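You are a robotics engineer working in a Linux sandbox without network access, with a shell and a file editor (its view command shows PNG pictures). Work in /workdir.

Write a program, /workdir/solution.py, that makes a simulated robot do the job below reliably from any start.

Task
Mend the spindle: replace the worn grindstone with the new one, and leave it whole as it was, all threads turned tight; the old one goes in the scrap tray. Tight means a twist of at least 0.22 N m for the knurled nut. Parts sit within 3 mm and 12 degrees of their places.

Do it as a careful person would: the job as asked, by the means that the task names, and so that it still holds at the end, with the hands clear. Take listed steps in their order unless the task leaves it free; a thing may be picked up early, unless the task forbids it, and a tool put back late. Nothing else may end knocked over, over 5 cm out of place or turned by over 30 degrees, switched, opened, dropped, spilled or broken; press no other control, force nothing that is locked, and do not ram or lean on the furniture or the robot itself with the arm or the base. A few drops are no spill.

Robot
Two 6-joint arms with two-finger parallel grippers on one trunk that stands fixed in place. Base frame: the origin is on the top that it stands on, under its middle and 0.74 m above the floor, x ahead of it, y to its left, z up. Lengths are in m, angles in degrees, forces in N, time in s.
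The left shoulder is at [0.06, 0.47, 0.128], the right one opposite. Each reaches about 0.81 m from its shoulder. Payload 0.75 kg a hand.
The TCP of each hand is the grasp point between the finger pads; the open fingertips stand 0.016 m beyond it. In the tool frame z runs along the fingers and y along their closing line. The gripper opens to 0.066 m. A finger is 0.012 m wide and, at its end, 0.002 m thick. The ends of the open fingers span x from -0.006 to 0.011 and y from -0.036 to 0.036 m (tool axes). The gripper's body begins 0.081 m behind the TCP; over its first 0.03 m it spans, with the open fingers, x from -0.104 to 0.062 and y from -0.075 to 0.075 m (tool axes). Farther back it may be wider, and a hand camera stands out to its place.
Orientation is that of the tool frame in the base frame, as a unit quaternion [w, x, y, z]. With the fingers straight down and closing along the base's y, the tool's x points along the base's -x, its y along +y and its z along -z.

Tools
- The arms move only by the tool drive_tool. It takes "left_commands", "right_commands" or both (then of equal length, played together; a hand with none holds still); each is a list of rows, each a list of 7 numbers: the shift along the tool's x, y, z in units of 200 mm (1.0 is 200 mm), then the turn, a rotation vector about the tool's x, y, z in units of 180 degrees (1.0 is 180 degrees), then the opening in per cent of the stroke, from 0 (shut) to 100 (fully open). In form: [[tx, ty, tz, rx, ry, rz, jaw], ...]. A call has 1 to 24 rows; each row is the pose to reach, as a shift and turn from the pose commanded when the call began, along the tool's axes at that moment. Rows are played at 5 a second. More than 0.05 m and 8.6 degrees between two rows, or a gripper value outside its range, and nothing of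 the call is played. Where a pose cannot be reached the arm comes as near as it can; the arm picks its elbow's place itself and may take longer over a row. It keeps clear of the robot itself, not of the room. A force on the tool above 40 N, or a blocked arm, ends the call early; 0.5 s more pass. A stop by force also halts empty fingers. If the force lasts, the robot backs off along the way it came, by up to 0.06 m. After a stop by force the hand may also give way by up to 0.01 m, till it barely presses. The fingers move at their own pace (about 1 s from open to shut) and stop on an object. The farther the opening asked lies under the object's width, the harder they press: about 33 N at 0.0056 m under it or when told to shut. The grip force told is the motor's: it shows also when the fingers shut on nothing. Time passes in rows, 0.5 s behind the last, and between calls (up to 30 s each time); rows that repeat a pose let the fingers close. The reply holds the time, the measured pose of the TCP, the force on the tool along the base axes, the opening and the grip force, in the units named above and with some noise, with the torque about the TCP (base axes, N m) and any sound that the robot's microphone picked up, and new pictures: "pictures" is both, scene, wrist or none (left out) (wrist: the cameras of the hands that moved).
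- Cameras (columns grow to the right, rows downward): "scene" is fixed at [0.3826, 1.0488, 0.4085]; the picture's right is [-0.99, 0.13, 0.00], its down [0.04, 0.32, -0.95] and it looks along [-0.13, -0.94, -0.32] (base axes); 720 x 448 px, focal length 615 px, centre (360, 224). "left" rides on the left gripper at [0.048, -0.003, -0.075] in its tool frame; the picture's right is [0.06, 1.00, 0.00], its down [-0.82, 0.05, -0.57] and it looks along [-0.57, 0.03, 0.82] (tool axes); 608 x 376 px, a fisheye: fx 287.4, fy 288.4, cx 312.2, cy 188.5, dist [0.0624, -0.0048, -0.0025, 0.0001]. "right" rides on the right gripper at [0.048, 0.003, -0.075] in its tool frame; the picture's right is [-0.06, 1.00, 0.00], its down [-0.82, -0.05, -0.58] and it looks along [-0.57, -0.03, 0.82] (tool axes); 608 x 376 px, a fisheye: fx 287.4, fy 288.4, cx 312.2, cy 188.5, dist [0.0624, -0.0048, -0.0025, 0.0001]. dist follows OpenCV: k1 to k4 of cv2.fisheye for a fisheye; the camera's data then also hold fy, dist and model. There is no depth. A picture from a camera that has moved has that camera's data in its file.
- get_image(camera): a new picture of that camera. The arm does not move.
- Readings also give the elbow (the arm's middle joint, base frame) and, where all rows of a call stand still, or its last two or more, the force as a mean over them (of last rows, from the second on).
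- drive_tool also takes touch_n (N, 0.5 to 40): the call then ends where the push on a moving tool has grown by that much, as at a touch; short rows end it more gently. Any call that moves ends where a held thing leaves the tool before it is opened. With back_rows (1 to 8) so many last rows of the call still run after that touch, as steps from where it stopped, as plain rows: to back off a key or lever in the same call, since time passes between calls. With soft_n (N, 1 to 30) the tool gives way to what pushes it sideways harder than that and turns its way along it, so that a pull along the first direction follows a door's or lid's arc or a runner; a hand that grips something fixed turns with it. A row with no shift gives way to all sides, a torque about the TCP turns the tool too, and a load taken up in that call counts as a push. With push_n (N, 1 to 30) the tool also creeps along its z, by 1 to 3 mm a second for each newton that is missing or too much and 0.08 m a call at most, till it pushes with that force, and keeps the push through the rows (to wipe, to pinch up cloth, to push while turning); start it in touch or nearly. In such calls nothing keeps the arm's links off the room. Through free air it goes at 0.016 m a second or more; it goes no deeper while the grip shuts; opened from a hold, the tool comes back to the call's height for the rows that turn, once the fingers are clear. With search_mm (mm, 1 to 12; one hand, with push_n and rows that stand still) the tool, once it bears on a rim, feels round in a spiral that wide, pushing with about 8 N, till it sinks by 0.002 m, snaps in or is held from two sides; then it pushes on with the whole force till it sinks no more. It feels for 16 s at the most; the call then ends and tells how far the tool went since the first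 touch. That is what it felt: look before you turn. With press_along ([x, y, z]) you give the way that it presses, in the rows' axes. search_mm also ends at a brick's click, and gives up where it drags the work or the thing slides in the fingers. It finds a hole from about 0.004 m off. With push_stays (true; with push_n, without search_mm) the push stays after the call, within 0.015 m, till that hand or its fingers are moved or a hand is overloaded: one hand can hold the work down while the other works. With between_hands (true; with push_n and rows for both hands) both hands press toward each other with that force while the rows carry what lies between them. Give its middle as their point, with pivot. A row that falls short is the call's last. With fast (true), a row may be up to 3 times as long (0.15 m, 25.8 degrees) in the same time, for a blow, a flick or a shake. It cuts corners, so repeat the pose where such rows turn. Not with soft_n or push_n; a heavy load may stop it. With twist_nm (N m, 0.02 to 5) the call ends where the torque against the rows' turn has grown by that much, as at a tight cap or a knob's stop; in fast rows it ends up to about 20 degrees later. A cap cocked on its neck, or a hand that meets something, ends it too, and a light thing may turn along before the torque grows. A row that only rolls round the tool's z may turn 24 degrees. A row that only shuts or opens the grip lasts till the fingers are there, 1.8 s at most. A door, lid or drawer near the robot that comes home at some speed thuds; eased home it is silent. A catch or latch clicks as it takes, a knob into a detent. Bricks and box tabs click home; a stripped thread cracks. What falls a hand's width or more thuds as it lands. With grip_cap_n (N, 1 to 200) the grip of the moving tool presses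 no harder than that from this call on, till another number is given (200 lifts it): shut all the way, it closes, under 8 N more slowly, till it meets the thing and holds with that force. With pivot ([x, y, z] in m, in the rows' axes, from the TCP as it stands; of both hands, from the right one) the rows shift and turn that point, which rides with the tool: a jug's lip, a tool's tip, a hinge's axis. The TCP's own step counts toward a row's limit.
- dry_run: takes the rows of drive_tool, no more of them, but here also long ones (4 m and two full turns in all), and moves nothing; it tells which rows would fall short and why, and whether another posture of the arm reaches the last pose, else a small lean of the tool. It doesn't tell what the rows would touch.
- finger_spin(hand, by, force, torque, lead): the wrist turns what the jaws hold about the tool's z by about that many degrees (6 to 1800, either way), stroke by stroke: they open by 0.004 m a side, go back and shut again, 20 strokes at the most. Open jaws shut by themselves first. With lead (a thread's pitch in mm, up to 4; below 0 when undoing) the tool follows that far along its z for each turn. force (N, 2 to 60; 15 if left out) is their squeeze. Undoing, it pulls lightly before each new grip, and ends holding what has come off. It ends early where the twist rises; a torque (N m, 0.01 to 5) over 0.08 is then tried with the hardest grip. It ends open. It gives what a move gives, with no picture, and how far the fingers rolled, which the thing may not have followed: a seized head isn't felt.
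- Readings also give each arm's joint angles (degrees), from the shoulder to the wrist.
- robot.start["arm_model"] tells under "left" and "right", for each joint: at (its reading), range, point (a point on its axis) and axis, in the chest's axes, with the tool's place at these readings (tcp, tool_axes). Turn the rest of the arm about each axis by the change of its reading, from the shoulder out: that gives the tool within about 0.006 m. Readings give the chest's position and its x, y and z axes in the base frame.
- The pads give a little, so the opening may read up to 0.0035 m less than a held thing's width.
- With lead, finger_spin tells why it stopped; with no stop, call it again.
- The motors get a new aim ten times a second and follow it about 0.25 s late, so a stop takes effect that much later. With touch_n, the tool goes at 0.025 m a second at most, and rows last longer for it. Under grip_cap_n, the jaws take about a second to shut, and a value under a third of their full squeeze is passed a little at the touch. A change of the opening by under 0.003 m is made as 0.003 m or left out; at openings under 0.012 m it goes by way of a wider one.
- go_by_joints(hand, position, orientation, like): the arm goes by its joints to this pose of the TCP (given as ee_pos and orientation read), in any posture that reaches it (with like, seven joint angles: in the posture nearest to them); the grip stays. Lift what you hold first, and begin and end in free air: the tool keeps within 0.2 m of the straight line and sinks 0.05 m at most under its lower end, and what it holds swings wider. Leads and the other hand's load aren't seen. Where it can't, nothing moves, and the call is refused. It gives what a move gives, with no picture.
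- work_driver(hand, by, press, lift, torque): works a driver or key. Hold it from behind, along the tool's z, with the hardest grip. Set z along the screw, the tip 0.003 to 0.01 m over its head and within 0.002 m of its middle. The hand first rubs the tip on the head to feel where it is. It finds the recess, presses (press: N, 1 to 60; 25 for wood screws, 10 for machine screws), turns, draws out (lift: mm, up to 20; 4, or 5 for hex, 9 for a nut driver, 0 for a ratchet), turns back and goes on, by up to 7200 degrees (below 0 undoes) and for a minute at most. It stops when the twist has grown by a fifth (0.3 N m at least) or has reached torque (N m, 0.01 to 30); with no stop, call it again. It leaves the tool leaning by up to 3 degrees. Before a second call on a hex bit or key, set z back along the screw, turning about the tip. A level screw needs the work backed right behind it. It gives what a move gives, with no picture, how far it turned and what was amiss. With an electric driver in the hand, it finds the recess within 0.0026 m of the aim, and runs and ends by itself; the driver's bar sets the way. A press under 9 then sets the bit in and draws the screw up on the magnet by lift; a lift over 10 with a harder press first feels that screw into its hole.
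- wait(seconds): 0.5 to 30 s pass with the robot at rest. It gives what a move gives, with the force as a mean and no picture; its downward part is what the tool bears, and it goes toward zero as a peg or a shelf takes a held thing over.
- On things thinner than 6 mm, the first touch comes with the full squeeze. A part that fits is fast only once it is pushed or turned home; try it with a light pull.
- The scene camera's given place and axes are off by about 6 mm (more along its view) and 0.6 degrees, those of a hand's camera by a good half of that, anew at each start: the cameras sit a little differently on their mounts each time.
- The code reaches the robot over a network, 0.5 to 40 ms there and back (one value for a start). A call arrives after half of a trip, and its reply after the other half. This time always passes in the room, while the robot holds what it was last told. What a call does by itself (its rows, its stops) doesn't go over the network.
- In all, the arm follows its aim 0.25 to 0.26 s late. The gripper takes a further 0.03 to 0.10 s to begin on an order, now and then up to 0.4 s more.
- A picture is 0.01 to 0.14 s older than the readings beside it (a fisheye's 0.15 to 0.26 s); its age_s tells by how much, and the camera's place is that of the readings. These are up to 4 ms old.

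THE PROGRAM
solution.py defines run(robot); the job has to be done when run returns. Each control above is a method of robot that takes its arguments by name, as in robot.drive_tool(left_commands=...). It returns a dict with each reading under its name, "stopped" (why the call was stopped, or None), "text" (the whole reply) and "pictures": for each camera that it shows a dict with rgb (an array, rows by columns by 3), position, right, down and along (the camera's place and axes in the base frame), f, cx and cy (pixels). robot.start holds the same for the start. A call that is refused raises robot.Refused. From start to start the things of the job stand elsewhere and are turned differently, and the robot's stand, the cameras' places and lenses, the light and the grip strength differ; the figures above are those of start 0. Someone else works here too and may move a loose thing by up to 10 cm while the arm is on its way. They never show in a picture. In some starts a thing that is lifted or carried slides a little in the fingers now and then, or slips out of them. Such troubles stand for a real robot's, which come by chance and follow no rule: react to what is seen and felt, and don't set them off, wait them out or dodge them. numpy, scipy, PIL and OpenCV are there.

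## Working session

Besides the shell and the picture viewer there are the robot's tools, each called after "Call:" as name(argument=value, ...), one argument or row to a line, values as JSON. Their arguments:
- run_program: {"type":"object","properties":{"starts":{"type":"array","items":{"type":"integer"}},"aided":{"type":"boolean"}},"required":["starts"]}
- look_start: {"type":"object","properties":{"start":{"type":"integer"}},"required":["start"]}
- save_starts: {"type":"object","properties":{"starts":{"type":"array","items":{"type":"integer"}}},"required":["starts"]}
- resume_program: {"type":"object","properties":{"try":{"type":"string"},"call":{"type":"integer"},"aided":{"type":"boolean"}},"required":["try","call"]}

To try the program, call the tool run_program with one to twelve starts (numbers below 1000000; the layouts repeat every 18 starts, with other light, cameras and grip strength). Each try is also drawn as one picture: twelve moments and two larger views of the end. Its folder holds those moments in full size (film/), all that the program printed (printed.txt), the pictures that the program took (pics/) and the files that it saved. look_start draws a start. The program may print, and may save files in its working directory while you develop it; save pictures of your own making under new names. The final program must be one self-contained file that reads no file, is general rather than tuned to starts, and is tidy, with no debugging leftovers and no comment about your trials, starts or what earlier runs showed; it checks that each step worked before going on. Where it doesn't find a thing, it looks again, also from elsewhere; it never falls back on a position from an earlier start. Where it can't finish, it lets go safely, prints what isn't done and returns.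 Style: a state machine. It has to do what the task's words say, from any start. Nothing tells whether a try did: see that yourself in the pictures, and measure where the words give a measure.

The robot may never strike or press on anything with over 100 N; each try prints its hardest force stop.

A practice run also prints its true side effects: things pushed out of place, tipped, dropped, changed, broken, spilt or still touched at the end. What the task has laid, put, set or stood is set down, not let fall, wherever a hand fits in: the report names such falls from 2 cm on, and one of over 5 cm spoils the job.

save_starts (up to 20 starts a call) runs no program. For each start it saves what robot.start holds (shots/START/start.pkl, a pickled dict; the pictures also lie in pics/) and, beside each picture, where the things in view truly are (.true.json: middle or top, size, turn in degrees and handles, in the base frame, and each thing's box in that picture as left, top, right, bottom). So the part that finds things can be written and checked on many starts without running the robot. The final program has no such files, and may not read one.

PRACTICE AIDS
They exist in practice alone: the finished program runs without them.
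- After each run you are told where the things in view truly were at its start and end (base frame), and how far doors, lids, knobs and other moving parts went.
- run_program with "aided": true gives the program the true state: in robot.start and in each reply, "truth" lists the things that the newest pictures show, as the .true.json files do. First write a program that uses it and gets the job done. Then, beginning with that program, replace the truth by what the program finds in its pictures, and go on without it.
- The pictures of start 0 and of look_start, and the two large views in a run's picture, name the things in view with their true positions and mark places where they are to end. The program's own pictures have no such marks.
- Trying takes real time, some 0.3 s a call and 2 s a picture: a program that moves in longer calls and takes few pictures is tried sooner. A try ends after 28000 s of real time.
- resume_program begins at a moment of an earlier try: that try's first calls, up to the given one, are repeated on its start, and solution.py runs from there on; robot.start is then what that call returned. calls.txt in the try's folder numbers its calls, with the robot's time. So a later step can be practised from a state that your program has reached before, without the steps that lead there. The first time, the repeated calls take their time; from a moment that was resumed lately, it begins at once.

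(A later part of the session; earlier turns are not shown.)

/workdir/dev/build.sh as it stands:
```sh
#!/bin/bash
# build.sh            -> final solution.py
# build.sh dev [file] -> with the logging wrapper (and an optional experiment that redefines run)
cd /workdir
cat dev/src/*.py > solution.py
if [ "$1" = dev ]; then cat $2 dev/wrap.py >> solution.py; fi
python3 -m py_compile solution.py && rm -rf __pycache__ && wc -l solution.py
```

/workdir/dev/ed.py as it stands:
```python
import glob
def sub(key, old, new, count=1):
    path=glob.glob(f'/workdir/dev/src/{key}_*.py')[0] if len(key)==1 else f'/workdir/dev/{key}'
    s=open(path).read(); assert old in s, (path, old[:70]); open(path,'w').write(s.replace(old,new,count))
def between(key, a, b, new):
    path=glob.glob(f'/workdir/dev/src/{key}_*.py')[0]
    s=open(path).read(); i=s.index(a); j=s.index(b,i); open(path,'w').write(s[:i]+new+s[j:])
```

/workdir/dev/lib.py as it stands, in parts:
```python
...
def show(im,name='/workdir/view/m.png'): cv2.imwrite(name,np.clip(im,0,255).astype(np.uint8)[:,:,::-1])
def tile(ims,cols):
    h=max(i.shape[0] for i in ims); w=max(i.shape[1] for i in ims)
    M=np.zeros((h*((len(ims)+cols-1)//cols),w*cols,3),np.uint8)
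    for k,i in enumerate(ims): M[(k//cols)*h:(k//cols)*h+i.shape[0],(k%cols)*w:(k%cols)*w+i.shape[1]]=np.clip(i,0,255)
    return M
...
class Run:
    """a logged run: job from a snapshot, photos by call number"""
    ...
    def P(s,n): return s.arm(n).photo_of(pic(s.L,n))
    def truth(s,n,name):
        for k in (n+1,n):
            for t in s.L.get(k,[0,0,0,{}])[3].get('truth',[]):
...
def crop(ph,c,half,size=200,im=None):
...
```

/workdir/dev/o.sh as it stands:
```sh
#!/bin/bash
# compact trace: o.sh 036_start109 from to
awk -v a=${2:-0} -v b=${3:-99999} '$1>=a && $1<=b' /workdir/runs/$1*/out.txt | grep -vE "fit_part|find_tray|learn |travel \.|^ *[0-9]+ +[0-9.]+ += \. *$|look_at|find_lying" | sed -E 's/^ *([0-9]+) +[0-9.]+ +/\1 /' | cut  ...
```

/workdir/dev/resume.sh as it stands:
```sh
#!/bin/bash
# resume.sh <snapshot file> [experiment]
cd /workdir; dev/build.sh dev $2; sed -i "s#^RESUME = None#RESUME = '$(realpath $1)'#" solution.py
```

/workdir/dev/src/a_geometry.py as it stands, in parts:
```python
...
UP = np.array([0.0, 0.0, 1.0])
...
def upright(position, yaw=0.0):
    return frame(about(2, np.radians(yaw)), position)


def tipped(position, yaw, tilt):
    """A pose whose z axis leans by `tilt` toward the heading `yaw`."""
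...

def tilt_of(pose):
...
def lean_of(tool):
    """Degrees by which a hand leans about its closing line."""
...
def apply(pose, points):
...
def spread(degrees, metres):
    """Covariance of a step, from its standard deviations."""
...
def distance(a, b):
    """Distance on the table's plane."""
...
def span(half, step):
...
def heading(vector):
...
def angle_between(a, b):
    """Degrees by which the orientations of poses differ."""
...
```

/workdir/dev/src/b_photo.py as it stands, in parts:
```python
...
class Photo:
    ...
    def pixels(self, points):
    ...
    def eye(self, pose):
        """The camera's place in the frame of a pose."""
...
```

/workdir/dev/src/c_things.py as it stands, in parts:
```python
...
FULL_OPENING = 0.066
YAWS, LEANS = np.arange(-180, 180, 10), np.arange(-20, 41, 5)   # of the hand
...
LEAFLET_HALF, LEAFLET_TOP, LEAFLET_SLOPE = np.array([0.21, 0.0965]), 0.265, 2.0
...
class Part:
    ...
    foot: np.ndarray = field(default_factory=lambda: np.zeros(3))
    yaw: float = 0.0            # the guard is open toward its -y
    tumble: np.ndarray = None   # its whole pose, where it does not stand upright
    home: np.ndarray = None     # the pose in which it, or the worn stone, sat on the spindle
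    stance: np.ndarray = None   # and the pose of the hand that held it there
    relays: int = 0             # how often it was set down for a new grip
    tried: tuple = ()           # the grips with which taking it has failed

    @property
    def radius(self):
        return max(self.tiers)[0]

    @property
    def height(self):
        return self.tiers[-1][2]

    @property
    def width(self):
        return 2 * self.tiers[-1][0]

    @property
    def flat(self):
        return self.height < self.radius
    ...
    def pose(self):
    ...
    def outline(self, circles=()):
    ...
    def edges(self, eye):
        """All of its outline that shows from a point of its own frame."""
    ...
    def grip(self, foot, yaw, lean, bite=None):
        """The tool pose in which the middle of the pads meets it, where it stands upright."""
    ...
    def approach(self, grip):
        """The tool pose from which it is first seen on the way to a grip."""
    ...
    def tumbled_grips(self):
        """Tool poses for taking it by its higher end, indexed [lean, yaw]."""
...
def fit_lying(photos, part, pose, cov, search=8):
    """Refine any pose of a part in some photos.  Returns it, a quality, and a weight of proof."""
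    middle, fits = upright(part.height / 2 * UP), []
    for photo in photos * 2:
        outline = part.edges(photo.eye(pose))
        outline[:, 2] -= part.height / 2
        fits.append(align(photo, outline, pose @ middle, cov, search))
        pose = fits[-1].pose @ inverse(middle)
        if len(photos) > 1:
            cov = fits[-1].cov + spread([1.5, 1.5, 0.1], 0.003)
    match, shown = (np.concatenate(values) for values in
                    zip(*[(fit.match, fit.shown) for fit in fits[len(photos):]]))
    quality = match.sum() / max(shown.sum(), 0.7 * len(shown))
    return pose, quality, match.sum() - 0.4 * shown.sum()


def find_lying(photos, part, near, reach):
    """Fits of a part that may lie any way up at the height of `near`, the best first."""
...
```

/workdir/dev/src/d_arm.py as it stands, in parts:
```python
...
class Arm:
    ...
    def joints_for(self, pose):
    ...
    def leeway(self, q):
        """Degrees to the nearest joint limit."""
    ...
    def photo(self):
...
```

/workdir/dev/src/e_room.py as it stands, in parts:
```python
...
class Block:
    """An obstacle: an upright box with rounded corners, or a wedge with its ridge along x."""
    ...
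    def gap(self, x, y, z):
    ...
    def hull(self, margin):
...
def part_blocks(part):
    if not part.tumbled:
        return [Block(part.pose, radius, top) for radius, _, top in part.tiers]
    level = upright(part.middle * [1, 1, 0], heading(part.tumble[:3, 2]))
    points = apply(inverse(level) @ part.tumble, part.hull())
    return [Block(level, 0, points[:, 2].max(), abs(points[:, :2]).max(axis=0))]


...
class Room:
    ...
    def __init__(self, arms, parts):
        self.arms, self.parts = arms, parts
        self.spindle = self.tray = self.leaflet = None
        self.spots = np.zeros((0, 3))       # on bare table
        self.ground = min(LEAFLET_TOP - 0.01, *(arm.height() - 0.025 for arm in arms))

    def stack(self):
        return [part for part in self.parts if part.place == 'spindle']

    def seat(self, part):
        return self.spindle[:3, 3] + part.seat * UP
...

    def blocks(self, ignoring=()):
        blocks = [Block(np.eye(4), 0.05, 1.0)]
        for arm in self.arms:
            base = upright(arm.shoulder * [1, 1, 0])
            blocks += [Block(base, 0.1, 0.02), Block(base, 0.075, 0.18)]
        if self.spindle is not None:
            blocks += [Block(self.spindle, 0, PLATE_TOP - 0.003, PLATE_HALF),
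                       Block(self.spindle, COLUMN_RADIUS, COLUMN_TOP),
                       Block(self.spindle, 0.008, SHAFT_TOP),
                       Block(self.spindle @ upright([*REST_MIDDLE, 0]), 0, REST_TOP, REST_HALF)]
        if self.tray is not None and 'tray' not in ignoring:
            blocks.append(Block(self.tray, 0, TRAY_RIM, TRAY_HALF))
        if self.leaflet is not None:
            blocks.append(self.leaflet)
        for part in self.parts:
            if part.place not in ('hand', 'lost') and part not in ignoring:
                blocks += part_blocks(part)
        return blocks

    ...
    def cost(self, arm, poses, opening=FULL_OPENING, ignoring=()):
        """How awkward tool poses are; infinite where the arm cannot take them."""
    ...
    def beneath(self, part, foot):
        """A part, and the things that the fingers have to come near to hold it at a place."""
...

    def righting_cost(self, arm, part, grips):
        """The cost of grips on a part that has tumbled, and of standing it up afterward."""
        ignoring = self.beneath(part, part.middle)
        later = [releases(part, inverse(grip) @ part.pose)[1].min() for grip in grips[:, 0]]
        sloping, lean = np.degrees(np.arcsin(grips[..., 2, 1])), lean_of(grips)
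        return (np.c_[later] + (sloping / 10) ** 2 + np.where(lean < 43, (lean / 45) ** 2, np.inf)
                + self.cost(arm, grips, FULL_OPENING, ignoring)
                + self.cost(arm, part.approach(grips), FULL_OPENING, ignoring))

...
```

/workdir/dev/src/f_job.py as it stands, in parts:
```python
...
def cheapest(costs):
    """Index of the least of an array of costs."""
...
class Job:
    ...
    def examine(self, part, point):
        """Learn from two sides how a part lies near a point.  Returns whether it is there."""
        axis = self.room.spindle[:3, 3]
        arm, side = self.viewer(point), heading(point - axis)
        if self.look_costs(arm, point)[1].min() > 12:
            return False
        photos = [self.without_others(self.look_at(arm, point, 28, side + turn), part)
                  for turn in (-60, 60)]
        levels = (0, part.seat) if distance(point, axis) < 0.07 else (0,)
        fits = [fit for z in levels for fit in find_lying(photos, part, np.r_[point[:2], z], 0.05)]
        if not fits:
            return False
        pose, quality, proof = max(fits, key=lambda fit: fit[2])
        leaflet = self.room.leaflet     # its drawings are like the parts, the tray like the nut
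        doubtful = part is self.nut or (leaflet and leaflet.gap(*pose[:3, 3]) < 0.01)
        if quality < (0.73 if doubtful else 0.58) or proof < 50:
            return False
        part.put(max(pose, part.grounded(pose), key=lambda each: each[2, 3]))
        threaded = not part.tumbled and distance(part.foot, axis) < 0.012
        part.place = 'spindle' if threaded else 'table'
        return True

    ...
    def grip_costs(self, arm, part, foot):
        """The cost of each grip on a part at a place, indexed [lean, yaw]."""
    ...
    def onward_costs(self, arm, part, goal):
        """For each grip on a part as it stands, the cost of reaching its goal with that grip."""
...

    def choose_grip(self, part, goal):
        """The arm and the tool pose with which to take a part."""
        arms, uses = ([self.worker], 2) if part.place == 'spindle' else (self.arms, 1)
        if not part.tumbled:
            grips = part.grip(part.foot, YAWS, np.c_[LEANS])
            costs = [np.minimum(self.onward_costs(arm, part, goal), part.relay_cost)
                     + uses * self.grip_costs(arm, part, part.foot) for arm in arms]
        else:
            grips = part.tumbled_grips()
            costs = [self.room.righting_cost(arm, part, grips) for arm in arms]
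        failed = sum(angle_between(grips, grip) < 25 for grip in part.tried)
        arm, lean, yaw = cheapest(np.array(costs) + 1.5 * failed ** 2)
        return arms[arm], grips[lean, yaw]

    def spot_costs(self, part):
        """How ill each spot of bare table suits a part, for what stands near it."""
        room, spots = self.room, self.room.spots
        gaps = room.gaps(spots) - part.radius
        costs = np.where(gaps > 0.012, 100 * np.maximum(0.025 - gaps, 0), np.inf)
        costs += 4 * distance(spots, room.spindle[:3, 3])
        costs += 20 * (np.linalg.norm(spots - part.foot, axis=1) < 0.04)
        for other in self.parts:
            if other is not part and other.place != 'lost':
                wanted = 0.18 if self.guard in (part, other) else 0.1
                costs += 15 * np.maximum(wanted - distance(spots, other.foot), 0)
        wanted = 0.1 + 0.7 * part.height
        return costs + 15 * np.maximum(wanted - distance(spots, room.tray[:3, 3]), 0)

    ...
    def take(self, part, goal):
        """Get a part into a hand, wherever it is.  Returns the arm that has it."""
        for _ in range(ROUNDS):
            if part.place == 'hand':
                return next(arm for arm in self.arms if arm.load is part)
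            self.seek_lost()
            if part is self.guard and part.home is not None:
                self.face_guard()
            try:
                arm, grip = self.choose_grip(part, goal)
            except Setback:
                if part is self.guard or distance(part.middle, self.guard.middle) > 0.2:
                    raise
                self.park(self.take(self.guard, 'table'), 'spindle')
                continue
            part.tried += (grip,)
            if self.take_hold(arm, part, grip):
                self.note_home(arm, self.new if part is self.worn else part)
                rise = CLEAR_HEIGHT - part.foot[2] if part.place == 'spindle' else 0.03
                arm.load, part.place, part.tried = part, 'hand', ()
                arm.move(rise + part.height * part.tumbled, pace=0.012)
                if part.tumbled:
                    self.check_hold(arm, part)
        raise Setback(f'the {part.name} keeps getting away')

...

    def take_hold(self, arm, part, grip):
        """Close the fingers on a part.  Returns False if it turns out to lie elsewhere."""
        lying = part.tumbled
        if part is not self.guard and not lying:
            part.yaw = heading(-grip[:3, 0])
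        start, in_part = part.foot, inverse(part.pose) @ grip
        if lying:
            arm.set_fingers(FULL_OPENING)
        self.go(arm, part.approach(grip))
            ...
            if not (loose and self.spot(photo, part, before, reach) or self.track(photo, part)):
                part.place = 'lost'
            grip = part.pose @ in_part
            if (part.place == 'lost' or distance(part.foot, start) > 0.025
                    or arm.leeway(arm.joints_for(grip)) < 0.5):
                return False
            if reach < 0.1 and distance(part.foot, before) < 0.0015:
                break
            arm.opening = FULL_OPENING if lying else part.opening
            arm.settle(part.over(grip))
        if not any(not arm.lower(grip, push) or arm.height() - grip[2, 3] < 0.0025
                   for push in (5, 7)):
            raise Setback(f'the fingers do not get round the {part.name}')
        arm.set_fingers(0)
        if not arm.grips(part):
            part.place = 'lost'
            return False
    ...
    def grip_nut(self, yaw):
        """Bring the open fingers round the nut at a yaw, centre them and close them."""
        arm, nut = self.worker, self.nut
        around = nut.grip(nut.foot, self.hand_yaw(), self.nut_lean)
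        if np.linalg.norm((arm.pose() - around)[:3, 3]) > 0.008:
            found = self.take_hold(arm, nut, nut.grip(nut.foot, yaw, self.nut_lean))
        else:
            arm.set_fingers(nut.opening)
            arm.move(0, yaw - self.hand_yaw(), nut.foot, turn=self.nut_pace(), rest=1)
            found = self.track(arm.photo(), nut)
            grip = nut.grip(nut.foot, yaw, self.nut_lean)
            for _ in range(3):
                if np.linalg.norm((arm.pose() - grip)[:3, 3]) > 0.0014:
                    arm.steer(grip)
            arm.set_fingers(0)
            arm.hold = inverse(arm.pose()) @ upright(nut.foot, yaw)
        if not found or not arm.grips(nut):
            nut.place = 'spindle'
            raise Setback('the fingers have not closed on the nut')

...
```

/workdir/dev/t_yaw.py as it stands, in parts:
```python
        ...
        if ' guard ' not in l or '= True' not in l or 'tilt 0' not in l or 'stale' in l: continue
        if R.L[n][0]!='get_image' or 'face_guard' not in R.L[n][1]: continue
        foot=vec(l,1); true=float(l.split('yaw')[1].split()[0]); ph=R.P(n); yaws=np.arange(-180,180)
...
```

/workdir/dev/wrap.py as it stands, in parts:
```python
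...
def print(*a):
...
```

View /workdir/view/m.png

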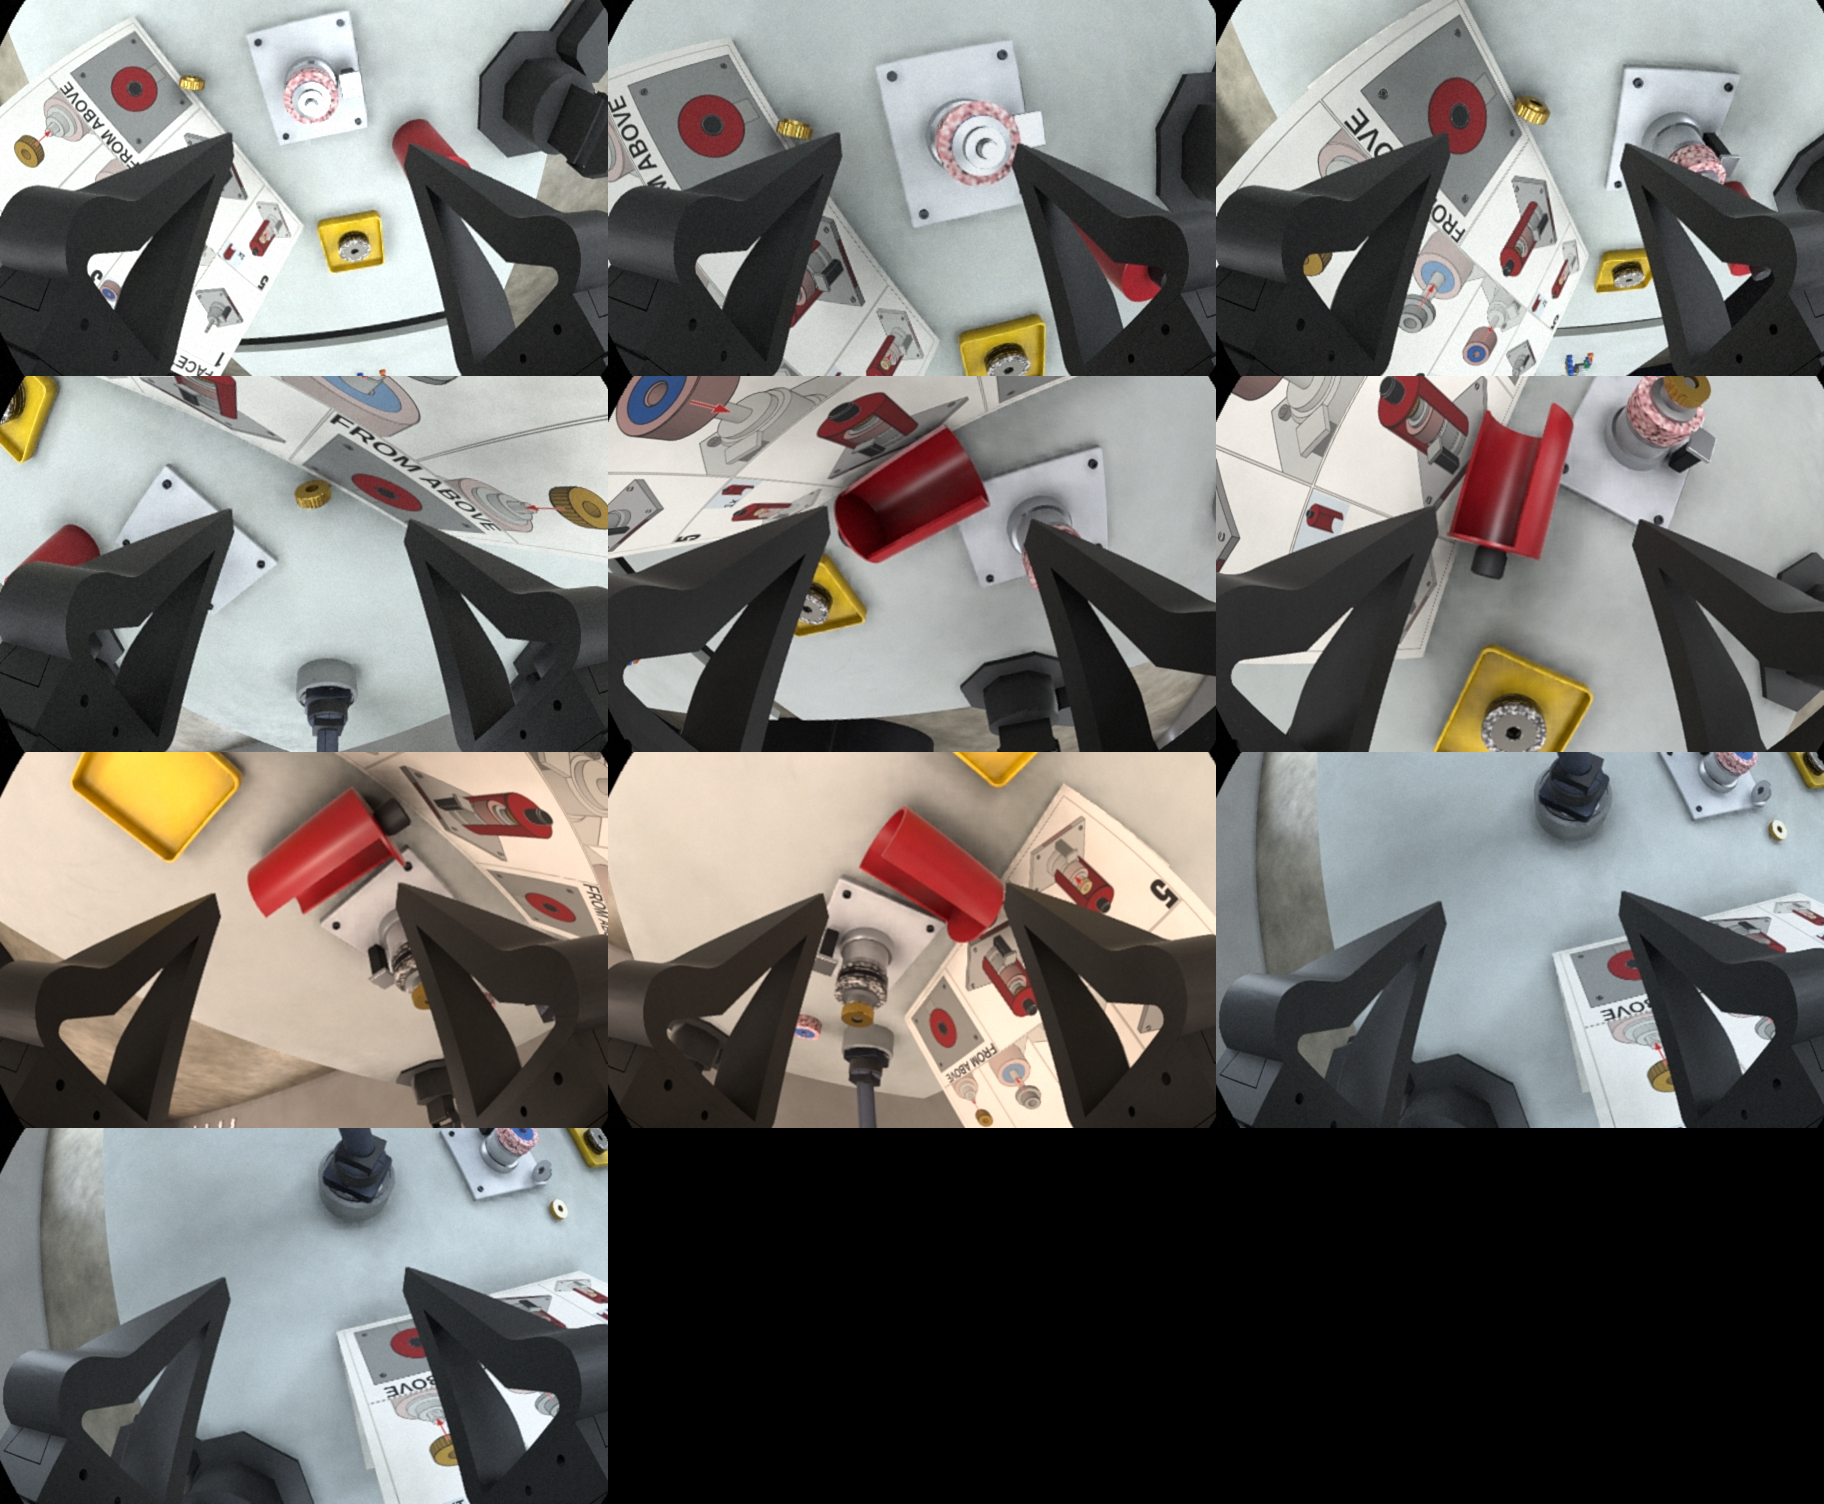

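```bash
cd /workdir && python3 - <<'E'
import sys; sys.path.insert(0,'/workdir/dev')
from ed import *
sub('c',"""        outline = part.edges(photo.eye(pose))
        outline[:, 2] -= part.height / 2
""","""        outline = part.edges(photo.eye(pose))
        if not len(outline):
            return pose, 0, -np.inf
        outline[:, 2] -= part.height / 2
""")
sub('e',"""    def blocks(self, ignoring=()):
        blocks = [Block(np.eye(4), 0.05, 1.0)]
        for arm in self.arms:
            base = upright(arm.shoulder * [1, 1, 0])
            blocks += [Block(base, 0.1, 0.02), Block(base, 0.075, 0.18)]
        if self.spindle""","""    def blocks(self, ignoring=()):
        blocks = list(self.stand)
        if self.spindle""")
sub('e',"""        self.ground = min(LEAFLET_TOP - 0.01, *(arm.height() - 0.025 for arm in arms))
""","""        self.ground = min(LEAFLET_TOP - 0.01, *(arm.height() - 0.025 for arm in arms))
        self.stand = [Block(np.eye(4), 0.05, 1.0)]      # the trunk and the arms' bases
        for arm in arms:
            base = upright(arm.shoulder * [1, 1, 0])
            self.stand += [Block(base, 0.1, 0.02), Block(base, 0.075, 0.18)]
""")
E
dev/o.sh 044_start181 0 9999 230 | sed -n '/injected drop/,$p' | tail -60
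```

```text
307 choose_grip flange spindle = (left, (282.0,224.0,23.6) y60/l-0) 
307 take_hold left flange (282.0,224.0,23.6) y60/l-0
309 spot . flange (280.7,221.8,0.6) 0.12 = True (281.4,222.6,2.1) err(5.4,2.6,2.1) tilt 0 yaw -133.0
312 settle left (282.7,224.8,38.1) y60/l-0 = None miss (0.4,0.4,1.2) 0.1deg
313 spot . flange (281.4,222.6,2.1) 0.03 = True (281.5,222.4,1.8) err(5.5,2.4,1.8) tilt 0 yaw -133.0
317 lower left (282.7,224.5,24.8) y60/l-0 5 = False miss (0.1,0.5,0.2) F [0.0, -0.8, 2.9]
319 check_hold left flange = . hold (3.2,0.0,20.2) w 0.0255 tip 0.0 err(4.9,2.6,3.7) tilt 0 yaw -133.0
319 = True w 0.0255 hold (3.2,0.0,20.2)
320 = left 
320 fit_on left
321 ** stopped: stopped in row 22 (left hand): the held thing left the tool; the commanded pose is now the measured one heard: None
321 Trouble while trying to fit the flange: the left arm did not get there: stopped in row 22 (left hand): the held thing left the tool; the commanded pose is now the measured one
321 recover 
323 flange_on 
323 seek flange
323 put flange (182.6,177.9,86.0)@60 = None tilt 0 to 0 mid (182.6,177.9,93.0) true (256.0,185.0,31.0) tilt 104
325 track . flange = False (182.6,177.9,86.0) err(-73.4,-7.1,81.0) tilt 104 yaw 95.0
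329 examine flange (259.8,190.4,11.4)
333 = False 
335 examine flange (154.3,199.5,14.3)
339 = False 
348 examine flange (373.0,339.0,6.4)
352 = False 
356 examine flange (326.5,387.9,20.5)
360 = False 
362 examine flange (153.8,512.0,20.8)
365 Trouble while trying to fit the flange: the left arm did not get there: out of reach
365 recover 
365 flange_on 
365 seek flange
365 put flange (182.6,177.9,86.0)@60 = None tilt 0 to 0 mid (182.6,177.9,93.0) true (256.0,185.0,31.0) tilt 104
367 track . flange = False (182.6,177.9,86.0) err(-73.4,-7.1,81.0) tilt 104 yaw 95.0
369 examine flange (264.5,187.8,27.2)
373 = False 
381 examine flange (145.0,206.2,9.5)
385 = False 
394 examine flange (329.6,390.0,18.8)
398 = False 
400 examine flange (154.3,548.4,14.1)
404 = False 
408 examine flange (-9.4,-83.8,24.0)
414 put flange (3.2,-49.6,20.2) y-87/l-67 = None tilt 113 to -96 mid (2.5,-56.0,17.5) true (256.0,185.0,31.0) tilt 104
414 = True 
414 bring flange spindle
414 take flange spindle
414 Trouble while trying to fit the flange: no pose within reach is clear of the things around
414 recover 
414 flange_on 
414 bring flange spindle
414 take flange spindle
414 Trouble while trying to fit the flange: no pose within reach is clear of the things around
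414 recover 
414 flange_on 
414 bring flange spindle
414 take flange spindle
414 Trouble while trying to fit the flange: no pose within reach is clear of the things around
414 recover 
414 Not done: fit the flange; start the nut on its thread; run the nut down; tighten the nut; fit the guard; check that all is in place
414 leave 
414 recover 
```

```bash
cd /workdir && python3 - <<'E'
import sys; sys.path.insert(0,'/workdir/dev')
from lib import *
R=Run('044_start181','flange_on')
c=np.array([.256,.185,.031]); ims=[]
for n in range(323,374):
    if R.L[n][0]=='get_image':
        ph=R.P(n); uv=ph.pixels(c)
        if 20<uv[0]<590 and 20<uv[1]<360:
            im,M=crop(ph,c,.06,300); cv2.putText(im,str(n),(5,20),0,.6,(255,0,0),2); ims.append(im)
show(tile(ims,5))
E
python3 dev/slips.py 04 2>&1 | tail -40
```

```text
041_start133 511 knurled nut ['follow', 'travel', 'go'] rows 22 row 4  from [336. 282.  44.] to [328. 269.  68.] heard None [((334, 280, 7), 0)]
041_start134 1194 clamp flange ['follow', 'travel', 'go'] rows 5 row 1  from [525. 220.  44.] to [525. 221.  49.] heard None [((515, 224, 7), 0)]
041_start137 262 worn grindstone ['follow', 'move', 'take'] rows 7 row 7  from [179. 103.  82.] to [178. 102. 149.] heard None [((177, 106, 74), 0)]
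041_start137 352 new grindstone ['set_fingers', 'recover', 'attempt'] rows 2 row 1  from [138. -61.  44.] to [140. -60.  46.] heard None [((135, -55, 13), 0)]
043_start147 47 wheel guard ['move', 'take', 'take_off'] rows 11 row 7  from [160.  12. 152.] to [160.  11. 213.] heard None [((150, 0, 81), 0)]
043_start148 250 worn grindstone ['move', 'take', 'bring'] rows 7 row 7  from [160. 105.  82.] to [161. 104. 149.] heard None [((150, 100, 74), 0)]
043_start153 228 clamp flange ['move', 'take', 'take_off'] rows 5 row 5  from [151.  99. 110.] to [150. 100. 150.] heard None [((150, 100, 93), 0)]
043_start158 282 new grindstone ['move', 'take', 'bring'] rows 4 row 4  from [141. 108.  20.] to [141. 109.  48.] heard None [((136, 105, 13), 0)]
044_start176 321 new grindstone ['follow', 'move', 'take'] rows 4 row 4  from [112. -68.  22.] to [110. -70.  49.] heard None [((108, -66, 13), 0)]
044_start176 391 new grindstone ['follow', 'travel', 'go'] rows 16 row 5  from [159.  91.  46.] to [179. 103.  86.] heard None [((163, 91, 13), 0)]
044_start177 504 knurled nut ['follow', 'travel', 'go'] rows 3 row 1  from [148. 105. 155.] to [148. 105. 155.] heard None [((150, 100, 117), 0)]
044_start181 321 clamp flange ['follow', 'travel', 'go'] rows 24 row 22 from [279. 226.  48.] to [183. 175. 158.] heard None [((256, 185, 31), 104)]
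044_start182 212 worn grindstone ['follow', 'move', 'take'] rows 7 row 7  from [248. 172.  82.] to [247. 172. 149.] heard None [((248, 177, 74), 0)]
044_start182 698 wheel guard ['follow', 'travel', 'go'] rows 17 row 4  from [242. 345. 164.] to [252. 309. 177.] heard None [((174, 321, 31), 80)]
```

View /workdir/view/m.png

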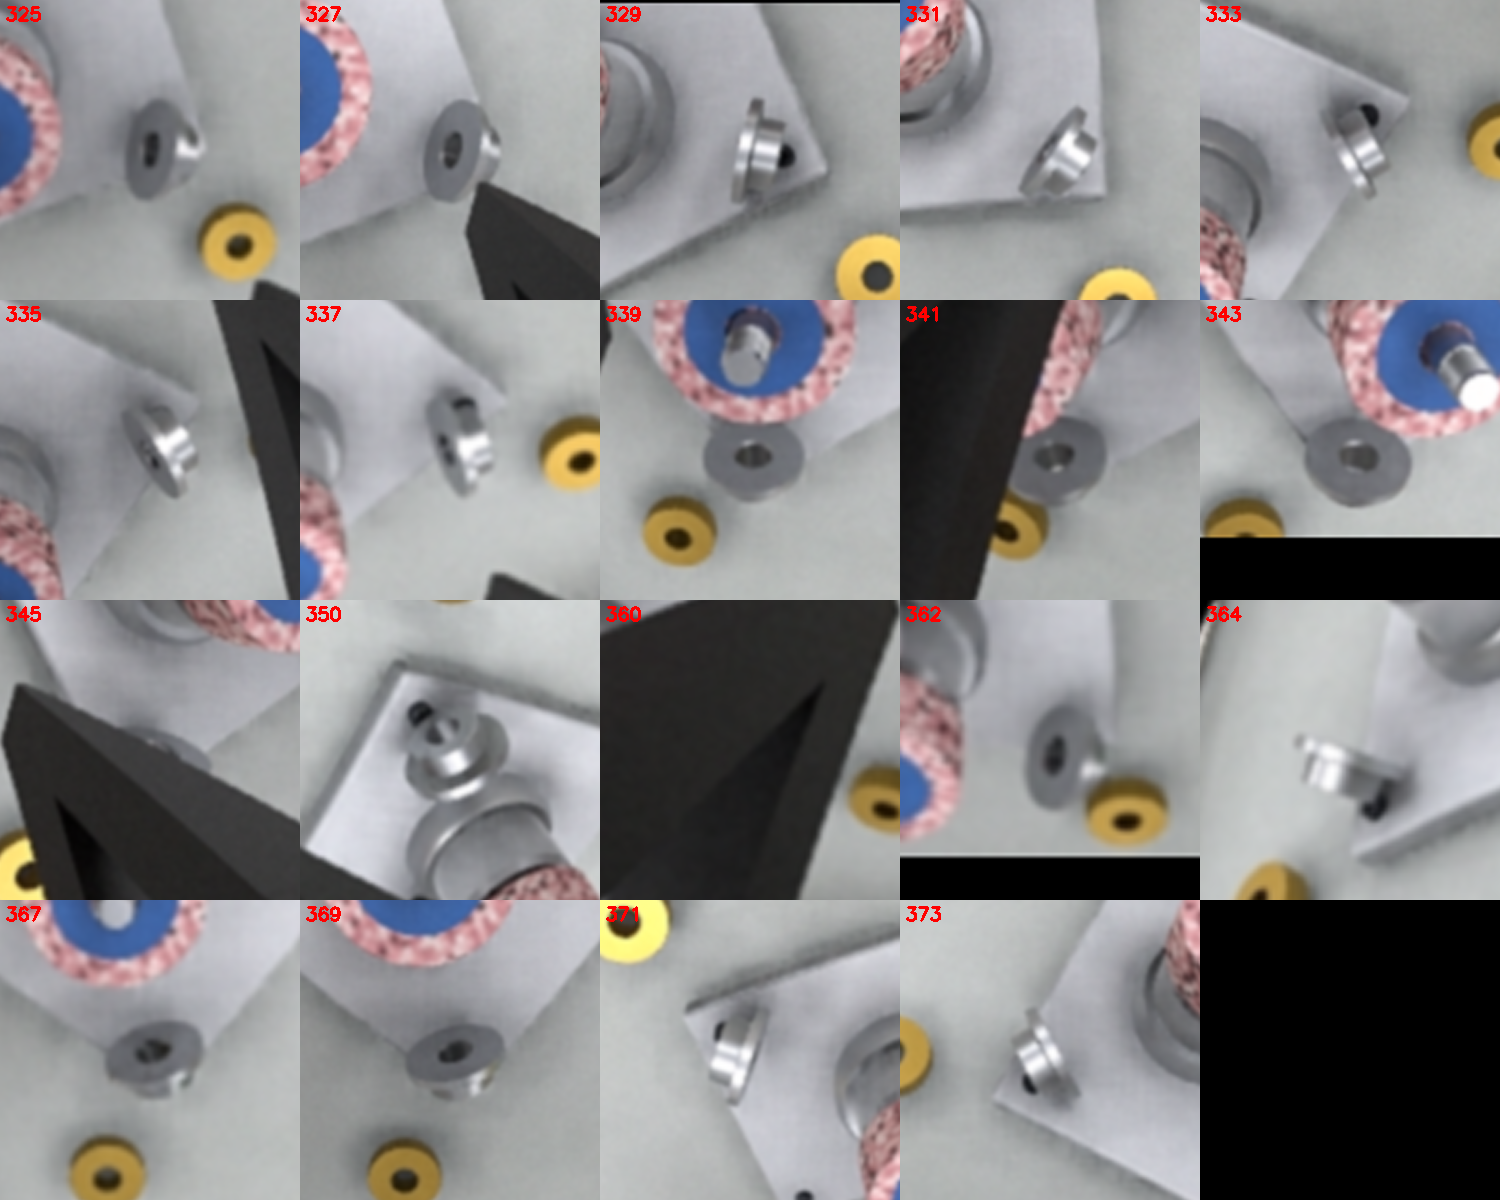

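```bash
cd /workdir && cat > dev/t_wide.py <<'E'
import sys,time; sys.path.insert(0,'/workdir/dev')
from lib import *
R=Run('044_start181','flange_on'); job=R.job; part=job.flange
for ns,point in (((331,333),[.2598,.1904,.0114]),((371,373),[.2645,.1878,.0272]),((337,339),[.1543,.1995,.0143]),((350,352),[.373,.339,.006]),((411,414),[-.0094,-.0838,.024])):
    photos=[R.P(n) for n in ns]
    t=time.time(); fits=find_lying(photos,part,np.r_[point[:2],0],0.05)
    desc=lambda f:(round(tilt_of(f[0])),round(heading(f[0][:3,2])),np.round(apply(f[0],[part.height/2*UP])[0]*1e3),round(f[1],2),round(f[2]))
    print(ns,'first',[desc(f) for f in fits[:2]],round(time.time()-t,1))
    if not fits: continue
    for src,c in (('best',apply(fits[0][0],[part.height/2*UP])[0]),('point',np.array(point))):
        t=time.time()
        gs=[upright(c)@p@upright(-part.height/2*UP) for tilt in (75,105) for p in tipped(np.zeros(3),np.arange(0,360,30),tilt)]
        f2=sorted([fit_lying(photos,part,g,spread([12,12,0.1],0.008),search=16) for g in gs],key=lambda f:-f[2])
        print('   ',src,[desc(f) for f in f2[:3]],round(time.time()-t,1))
E
sed -i 's/^        if isinstance(job.room.leaflet,np.ndarray).*/        job.room.stand=Room(job.arms,job.parts).stand/' dev/lib.py
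sed -i 's/^            if isinstance(job.room.leaflet, np.ndarray).*/            job.room.stand = Room(job.arms, job.parts).stand/' dev/wrap.py
python3 dev/t_wide.py
```

```text
(331, 333) first [(61, -82, array([267., 190.,  10.]), np.float64(0.5), 34), (122, -1, array([264., 188.,  18.]), np.float64(0.54), 33)] 5.6
    best [(101, 7, array([258., 188.,  24.]), np.float64(0.65), 83), (79, -173, array([264., 190.,  26.]), np.float64(0.57), 59), (76, 125, array([264., 186.,  18.]), np.float64(0.56), 46)] 4.1
    point [(100, 10, array([257., 181.,  16.]), np.float64(0.63), 73), (101, 6, array([258., 187.,  22.]), np.float64(0.61), 69), (79, -174, array([262., 191.,  20.]), np.float64(0.55), 49)] 4.1
(371, 373) first [(126, 9, array([261., 187.,   7.]), np.float64(0.57), 40), (126, 8, array([261., 187.,   6.]), np.float64(0.56), 38)] 5.0
    best [(102, 9, array([262., 186.,  37.]), np.float64(0.75), 143), (100, 11, array([260., 187.,  29.]), np.float64(0.69), 102), (98, 9, array([259., 185.,  20.]), np.float64(0.61), 64)] 4.0
    point [(102, 9, array([262., 187.,  38.]), np.float64(0.75), 143), (100, 11, array([260., 187.,  29.]), np.float64(0.69), 100), (98, 11, array([261., 187.,  29.]), np.float64(0.65), 74)] 3.9
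(337, 339) first [(54, -78, array([163., 213.,   4.]), np.float64(0.49), 34), (130, -91, array([158., 197.,   3.]), np.float64(0.55), 31)] 5.2
    best [(74, -44, array([129., 206., -16.]), np.float64(0.61), 77), (73, -45, array([153., 222.,   4.]), np.float64(0.6), 70), (107, 134, array([154., 226.,  -7.]), np.float64(0.56), 48)] 3.6
    point [(87, -16, array([136., 201.,  11.]), np.float64(0.57), 69), (73, -44, array([128., 206., -10.]), np.float64(0.56), 61), (82, -36, array([158., 180.,   6.]), np.float64(0.52), 45)] 3.9
(350, 352) first [(135, -88, array([377., 331.,   1.]), np.float64(0.44), 8), (136, -89, array([377., 332.,   2.]), np.float64(0.41), 2)] 4.8
    best [(103, 47, array([361., 330.,  13.]), np.float64(0.56), 49), (108, 139, array([400., 334.,   5.]), np.float64(0.51), 30), (99, -119, array([368., 323.,   1.]), np.float64(0.48), 24)] 3.4
    point [(103, 47, array([355., 335.,  13.]), np.float64(0.62), 69), (71, -47, array([392., 343.,  26.]), np.float64(0.46), 22), (100, -113, array([371., 324.,   2.]), np.float64(0.44), 12)] 3.5
(411, 414) first [(113, -96, array([  3., -56.,  15.]), np.float64(0.6), 86), (113, -96, array([  3., -56.,  16.]), np.float64(0.59), 81)] 3.7
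    best [(77, 56, array([-21., -46.,  12.]), np.float64(0.61), 96), (112, -95, array([  8., -59.,  21.]), np.float64(0.57), 78), (76, 59, array([-10., -55.,  19.]), np.float64(0.55), 70)] 3.9
    point [(112, -96, array([  5., -64.,  35.]), np.float64(0.59), 86), (112, -60, array([ 30., -73.,  56.]), np.float64(0.59), 84), (76, 59, array([-10., -57.,  26.]), np.float64(0.58), 80)] 3.9
```

```bash
cd /workdir && cat > dev/t_nopose.py <<'E'
import sys,time; sys.path.insert(0,'/workdir/dev')
from lib import *
for run,name in (('044_start174','nut'),('044_start178','guard'),('044_start179','guard')):
    R=Run(run,'leave'); job=R.job; part=getattr(job,name); room=job.room
    n=max(k for k in R.L if R.L[k][3].get('truth')); t=R.truth(n,part.name) or R.truth(n-3,part.name)
    print(run,part.place,'tilt',tilt_of(part.pose).round(),'to',heading(part.pose[:3,2]).round(),part.middle,t and (t['centre'],t.get('tilt')),'leaflet',room.leaflet.pose[:3,3],heading(room.leaflet.pose[:3,0]).round(),'gap',room.leaflet.gap(*apply(part.pose,part.hull()).T).min())
    leans=np.c_[span(110,5)]
    grips=part.pose@part.grip(np.zeros(3),YAWS,leans)
    for arm in job.arms:
        ign=room.beneath(part,part.middle)
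        for opening in (FULL_OPENING,part.width+0.012):
            c=room.cost(arm,grips,opening,ign); c2=room.cost(arm,part.approach(grips),opening,ign)
            ok=np.isfinite(c+c2); sl=np.degrees(np.arcsin(grips[...,2,1])); le=lean_of(grips)
            print('  ',arm.side,opening,'feasible',ok.sum(),'reach',(arm.leeway(arm.joints_for(grips))>1.4).sum(),[(int(leans[i,0]),int(YAWS[j]),int(sl[i,j]),int(le[i,j]),round((c+c2)[i,j],1)) for i,j in np.argwhere(ok)][:12])
E
python3 dev/t_nopose.py; grep -h "guard" runs/044_start178*/out.txt | tail -12 | cut -c1-220
```

```text
044_start174 table tilt 81.0 to 17.0 [0.3295 0.0436 0.0227] ([0.323, 0.04, 0.017], 82) leaflet [0.4538 0.0664 0.    ] -114.0 gap 8.277605929558077e-05
   left 0.066 feasible 0 reach 585 []
   left 0.045399999999999996 feasible 12 reach 585 [(-110, -20, -20, -29, np.float64(2.8)), (-105, -20, -20, -24, np.float64(3.0)), (-100, -20, -20, -19, np.float64(3.1)), (-95, -20, -20, -14, np.float64(3.5)), (80, 160, 20, 0, np.float64(5.2)), (85, 160, 20, 4, np.float64(4.1)), (90, 160, 20, 9, np.float64(3.3)), (95, 160, 20, 14, np.float64(3.1)), (100, 150, 30, 19, np.float64(5.2)), (100, 160, 20, 19, np.float64(2.8)), (105, 160, 20, 24, np.float64(2.7)), (110, 160, 20, 29, np.float64(2.9))]
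   right 0.066 feasible 0 reach 251 []
   right 0.045399999999999996 feasible 0 reach 251 []
044_start178 table tilt 82.0 to -121.0 [0.3741 0.1738 0.0468] ([0.387, 0.201, 0.04], 92) leaflet [0.4243 0.071  0.    ] -125.0 gap 0.0
   left 0.066 feasible 0 reach 671 []
   left 0.038 feasible 23 reach 671 [(-100, 20, 20, -18, np.float64(4.4)), (-95, 20, 20, -13, np.float64(4.3)), (-90, 20, 20, -8, np.float64(4.2)), (-85, 20, 20, -3, np.float64(4.3)), (-80, 20, 20, 1, np.float64(4.3)), (-75, 20, 20, 6, np.float64(4.2)), (-70, 20, 20, 11, np.float64(4.4)), (-65, 20, 20, 16, np.float64(4.6)), (40, -150, -29, -40, np.float64(4.8)), (45, -150, -29, -35, np.float64(4.2)), (50, -160, -20, -31, np.float64(4.4)), (50, -150, -29, -30, np.float64(4.2))]
   right 0.066 feasible 0 reach 583 []
   right 0.038 feasible 4 reach 583 [(40, -150, -29, -40, np.float64(4.7)), (50, -160, -20, -31, np.float64(4.2)), (55, -160, -20, -26, np.float64(3.9)), (60, -160, -20, -21, np.float64(4.5))]
044_start179 table tilt 91.0 to -142.0 [ 0.3351 -0.2104  0.0387] ([0.33, -0.216, 0.037], 90) leaflet [ 0.1841 -0.2894  0.    ] 148.0 gap 0.0
   left 0.066 feasible 0 reach 8 []
   left 0.038 feasible 0 reach 8 []
   right 0.066 feasible 0 reach 480 []
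   right 0.038 feasible 0 reach 480 []
 851 1180.4 Trouble while trying to fit the guard: no pose within reach is clear of the things around
 851 1180.4 guard_on 
 851 1180.4  bring guard spindle
 851 1180.4   take guard spindle
 851 1180.4    face_guard 
 851 1180.4 Trouble while trying to fit the guard: no pose within reach is clear of the things around
 851 1180.4 guard_on 
 851 1180.4  bring guard spindle
 851 1180.4   take guard spindle
 851 1180.4    face_guard 
 851 1180.4 Trouble while trying to fit the guard: no pose within reach is clear of the things around
 851 1180.4 Not done: fit the guard; check that all is in place
```

```bash
cd /workdir && python3 - <<'E'
import sys; sys.path.insert(0,'/workdir/dev')
from ed import *
sub('c',"""    @property
    def flat(self):""","""    @property
    def tight_opening(self):
        \"\"\"The least opening with which the fingers go round it however it lies.\"\"\"
        return min((2 * self.radius if self.flat else self.width) + 0.012, FULL_OPENING)

    @property
    def flat(self):""")
sub('e',"""    def righting_cost(self, arm, part, grips):""","""    def righting_cost(self, arm, part, grips, opening):""")
sub('e',"""                + self.cost(arm, grips, FULL_OPENING, ignoring)
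""","""                + self.cost(arm, grips, opening, ignoring) + 4 * (opening < FULL_OPENING)
""")
between('f',"    def choose_grip(self, part, goal):","    def spot_costs",'''    def choose_grip(self, part, goal):
        """The arm, the tool pose and the opening with which to take a part."""
        arms, uses = ([self.worker], 2) if part.place == 'spindle' else (self.arms, 1)
        if not part.tumbled:
            hands, grips = list(product(arms, [part.opening])), part.grip(part.foot, YAWS, np.c_[LEANS])
            costs = [np.minimum(self.onward_costs(arm, part, goal), part.relay_cost)
                     + uses * self.grip_costs(arm, part, part.foot) for arm in arms]
        else:
            hands, grips = list(product(arms, [FULL_OPENING, part.tight_opening])), part.tumbled_grips()
            costs = [self.room.righting_cost(arm, part, grips, opening) for arm, opening in hands]
        failed = sum(angle_between(grips, grip) < 25 for grip in part.tried)
        hand, lean, yaw = cheapest(np.array(costs) + 1.5 * failed ** 2)
        return *hands[hand], grips[lean, yaw]

''')
sub('f',"""        if not part.tumbled:
            hands, grips = list(product(arms, [part.opening])), part.grip(part.foot, YAWS, np.c_[LEANS])
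            costs""","""        openings = [FULL_OPENING, part.tight_opening] if part.tumbled else [part.opening]
        hands = list(product(arms, openings))
        if not part.tumbled:
            grips = part.grip(part.foot, YAWS, np.c_[LEANS])
            costs""")
sub('f',"hands, grips = list(product(arms, [FULL_OPENING, part.tight_opening])), part.tumbled_grips()","grips = part.tumbled_grips()")
sub('f','"""The arm, the tool pose and the opening with which to take a part."""','"""The arm, the opening and the tool pose with which to take a part."""')
sub('f',"""                arm, grip = self.choose_grip(part, goal)
            except Setback:
                if part is self.guard or distance(part.middle, self.guard.middle) > 0.2:
                    raise
""","""                arm, opening, grip = self.choose_grip(part, goal)
            except Setback:
                if part is self.guard or distance(part.middle, self.guard.middle) > 0.2:
                    part.place = 'lost'     # it is to be looked at anew
                    raise
""")
sub('f',"if self.take_hold(arm, part, grip):","if self.take_hold(arm, part, grip, opening):")
sub('f',"def take_hold(self, arm, part, grip):","def take_hold(self, arm, part, grip, opening):")
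sub('f',"arm.opening = FULL_OPENING if lying else part.opening","arm.opening = opening")
sub('f',"found = self.take_hold(arm, nut, nut.grip(nut.foot, yaw, self.nut_lean))","found = self.take_hold(arm, nut, nut.grip(nut.foot, yaw, self.nut_lean), nut.opening)")
sub('f',"""        if quality < (0.73 if doubtful else 0.58) or proof < 50:
            return False
""","""        in_stand = min(block.gap(*pose[:3, 3]) for block in self.room.stand) < 0.005
        if quality < (0.73 if doubtful else 0.58) or proof < 50 or in_stand:
            return False
""")
E
cat > dev/t_nopose.py <<'E'
import sys,time; sys.path.insert(0,'/workdir/dev')
from lib import *
for run,name in (('044_start174','nut'),('044_start178','guard'),('044_start179','guard')):
    R=Run(run,'leave'); job=R.job; part=getattr(job,name); room=job.room
    try:
        t=time.time(); arm,o,g=job.choose_grip(part,'spindle'); print(run,arm.side,o,g[:3,3],lean_of(g),np.degrees(np.arcsin(g[2,1])),time.time()-t)
    except Setback as e: print(run,e)
E
python3 dev/t_nopose.py; ls runs/044_start174*/snap_41* runs/044_start178*/snap_85*; dev/o.sh 044_start178 835 852 200
```

```text
044_start174 left 0.045399999999999996 [0.3288 0.0474 0.0332] 9.098940283689476 20.22028213556108 0.11716294288635254
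044_start178 right 0.038 [0.3395 0.1214 0.0621] -26.70096394580933 -20.019943513230412 0.11511754989624023
044_start179 no pose within reach is clear of the things around
runs/044_start174/snap_411_leave.pkl
runs/044_start174/snap_411_nut_on.pkl
runs/044_start174/snap_411_recover.pkl
runs/044_start178/snap_851_guard_on.pkl
runs/044_start178/snap_851_leave.pkl
runs/044_start178/snap_851_recover.pkl
836 guard_on 
836 seek guard
836 put guard (235.9,177.5,12.0)@-145 = None tilt 0 to 0 mid (235.9,177.5,79.5) true (387.0,201.0,40.0) tilt 92
838 track . guard = False (235.9,177.5,12.0) err(-151.1,-23.5,28.0) tilt 92 yaw -35.0
840 examine guard (379.0,205.3,35.9)
845 = False 
847 examine guard (368.1,182.1,33.3)
851 put guard (408.7,231.1,37.6)@-120 = None tilt 82 to -121 mid (374.1,173.8,46.8) true (387.0,201.0,40.0) tilt 92
851 = True 
851 bring guard spindle
851 take guard spindle
851 face_guard 
851 Trouble while trying to fit the guard: no pose within reach is clear of the things around
851 recover 
851 guard_on 
851 bring guard spindle
851 take guard spindle
851 face_guard 
851 Trouble while trying to fit the guard: no pose within reach is clear of the things around
851 recover 
851 guard_on 
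851 bring guard spindle
851 take guard spindle
851 face_guard 
851 Trouble while trying to fit the guard: no pose within reach is clear of the things around
851 recover 
851 guard_on 
851 bring guard spindle
851 take guard spindle
851 face_guard 
851 Trouble while trying to fit the guard: no pose within reach is clear of the things around
851 recover 
851 guard_on 
851 bring guard spindle
851 take guard spindle
851 face_guard 
851 Trouble while trying to fit the guard: no pose within reach is clear of the things around
851 recover 
851 Not done: fit the guard; check that all is in place
851 leave 
851 recover 
```

```bash
cd /workdir && dev/resume.sh runs/044_start174/snap_411_nut_on.pkl
```

```text
2221 solution.py
```

Call:
resume_program(
  try="runs/044_start174",
  call=411,
  aided=true,
)

```text
start 174: the program ran to its end; ended at 849 s after 244 calls; force stops 0; side effects: none; picture: runs/045_start174/film.png
truly, at the start (base frame, m): new grindstone middle [0.115, 0.068, 0.013], turned -106.0 degrees; clamp flange middle [0.247, 0.177, 0.093], turned -135.0 degrees; knurled nut middle [0.247, 0.177, 0.107], turned -135.0 degrees; wheel guard middle [0.248, 0.177, 0.08], turned -135.0 degrees; worn grindstone middle [0.247, 0.177, 0.074], turned -135.0 degrees; scrap tray top [0.453, 0.396, 0.004], turned -135.0 degrees; scrap tray middle [0.453, 0.396, 0.011], turned -135.0 degrees; leaflet middle [0.46, 0.069, 0.133], turned -116.0 degrees
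truly, at the end (base frame, m): new grindstone middle [0.247, 0.176, 0.074], turned -176.0 degrees; clamp flange middle [0.247, 0.177, 0.093], turned 44.0 degrees; knurled nut middle [0.247, 0.177, 0.107], turned 60.0 degrees; wheel guard middle [0.248, 0.177, 0.08], turned -137.0 degrees; worn grindstone middle [0.453, 0.399, 0.017], turned -67.0 degrees; scrap tray top [0.453, 0.396, 0.004], turned -135.0 degrees; scrap tray middle [0.453, 0.396, 0.011], turned -135.0 degrees
calls 655 t 848.7 real 567 from 18:31:40 cpu 51
```

```bash
cd /workdir && dev/build.sh dev
```

```text
2221 solution.py
```

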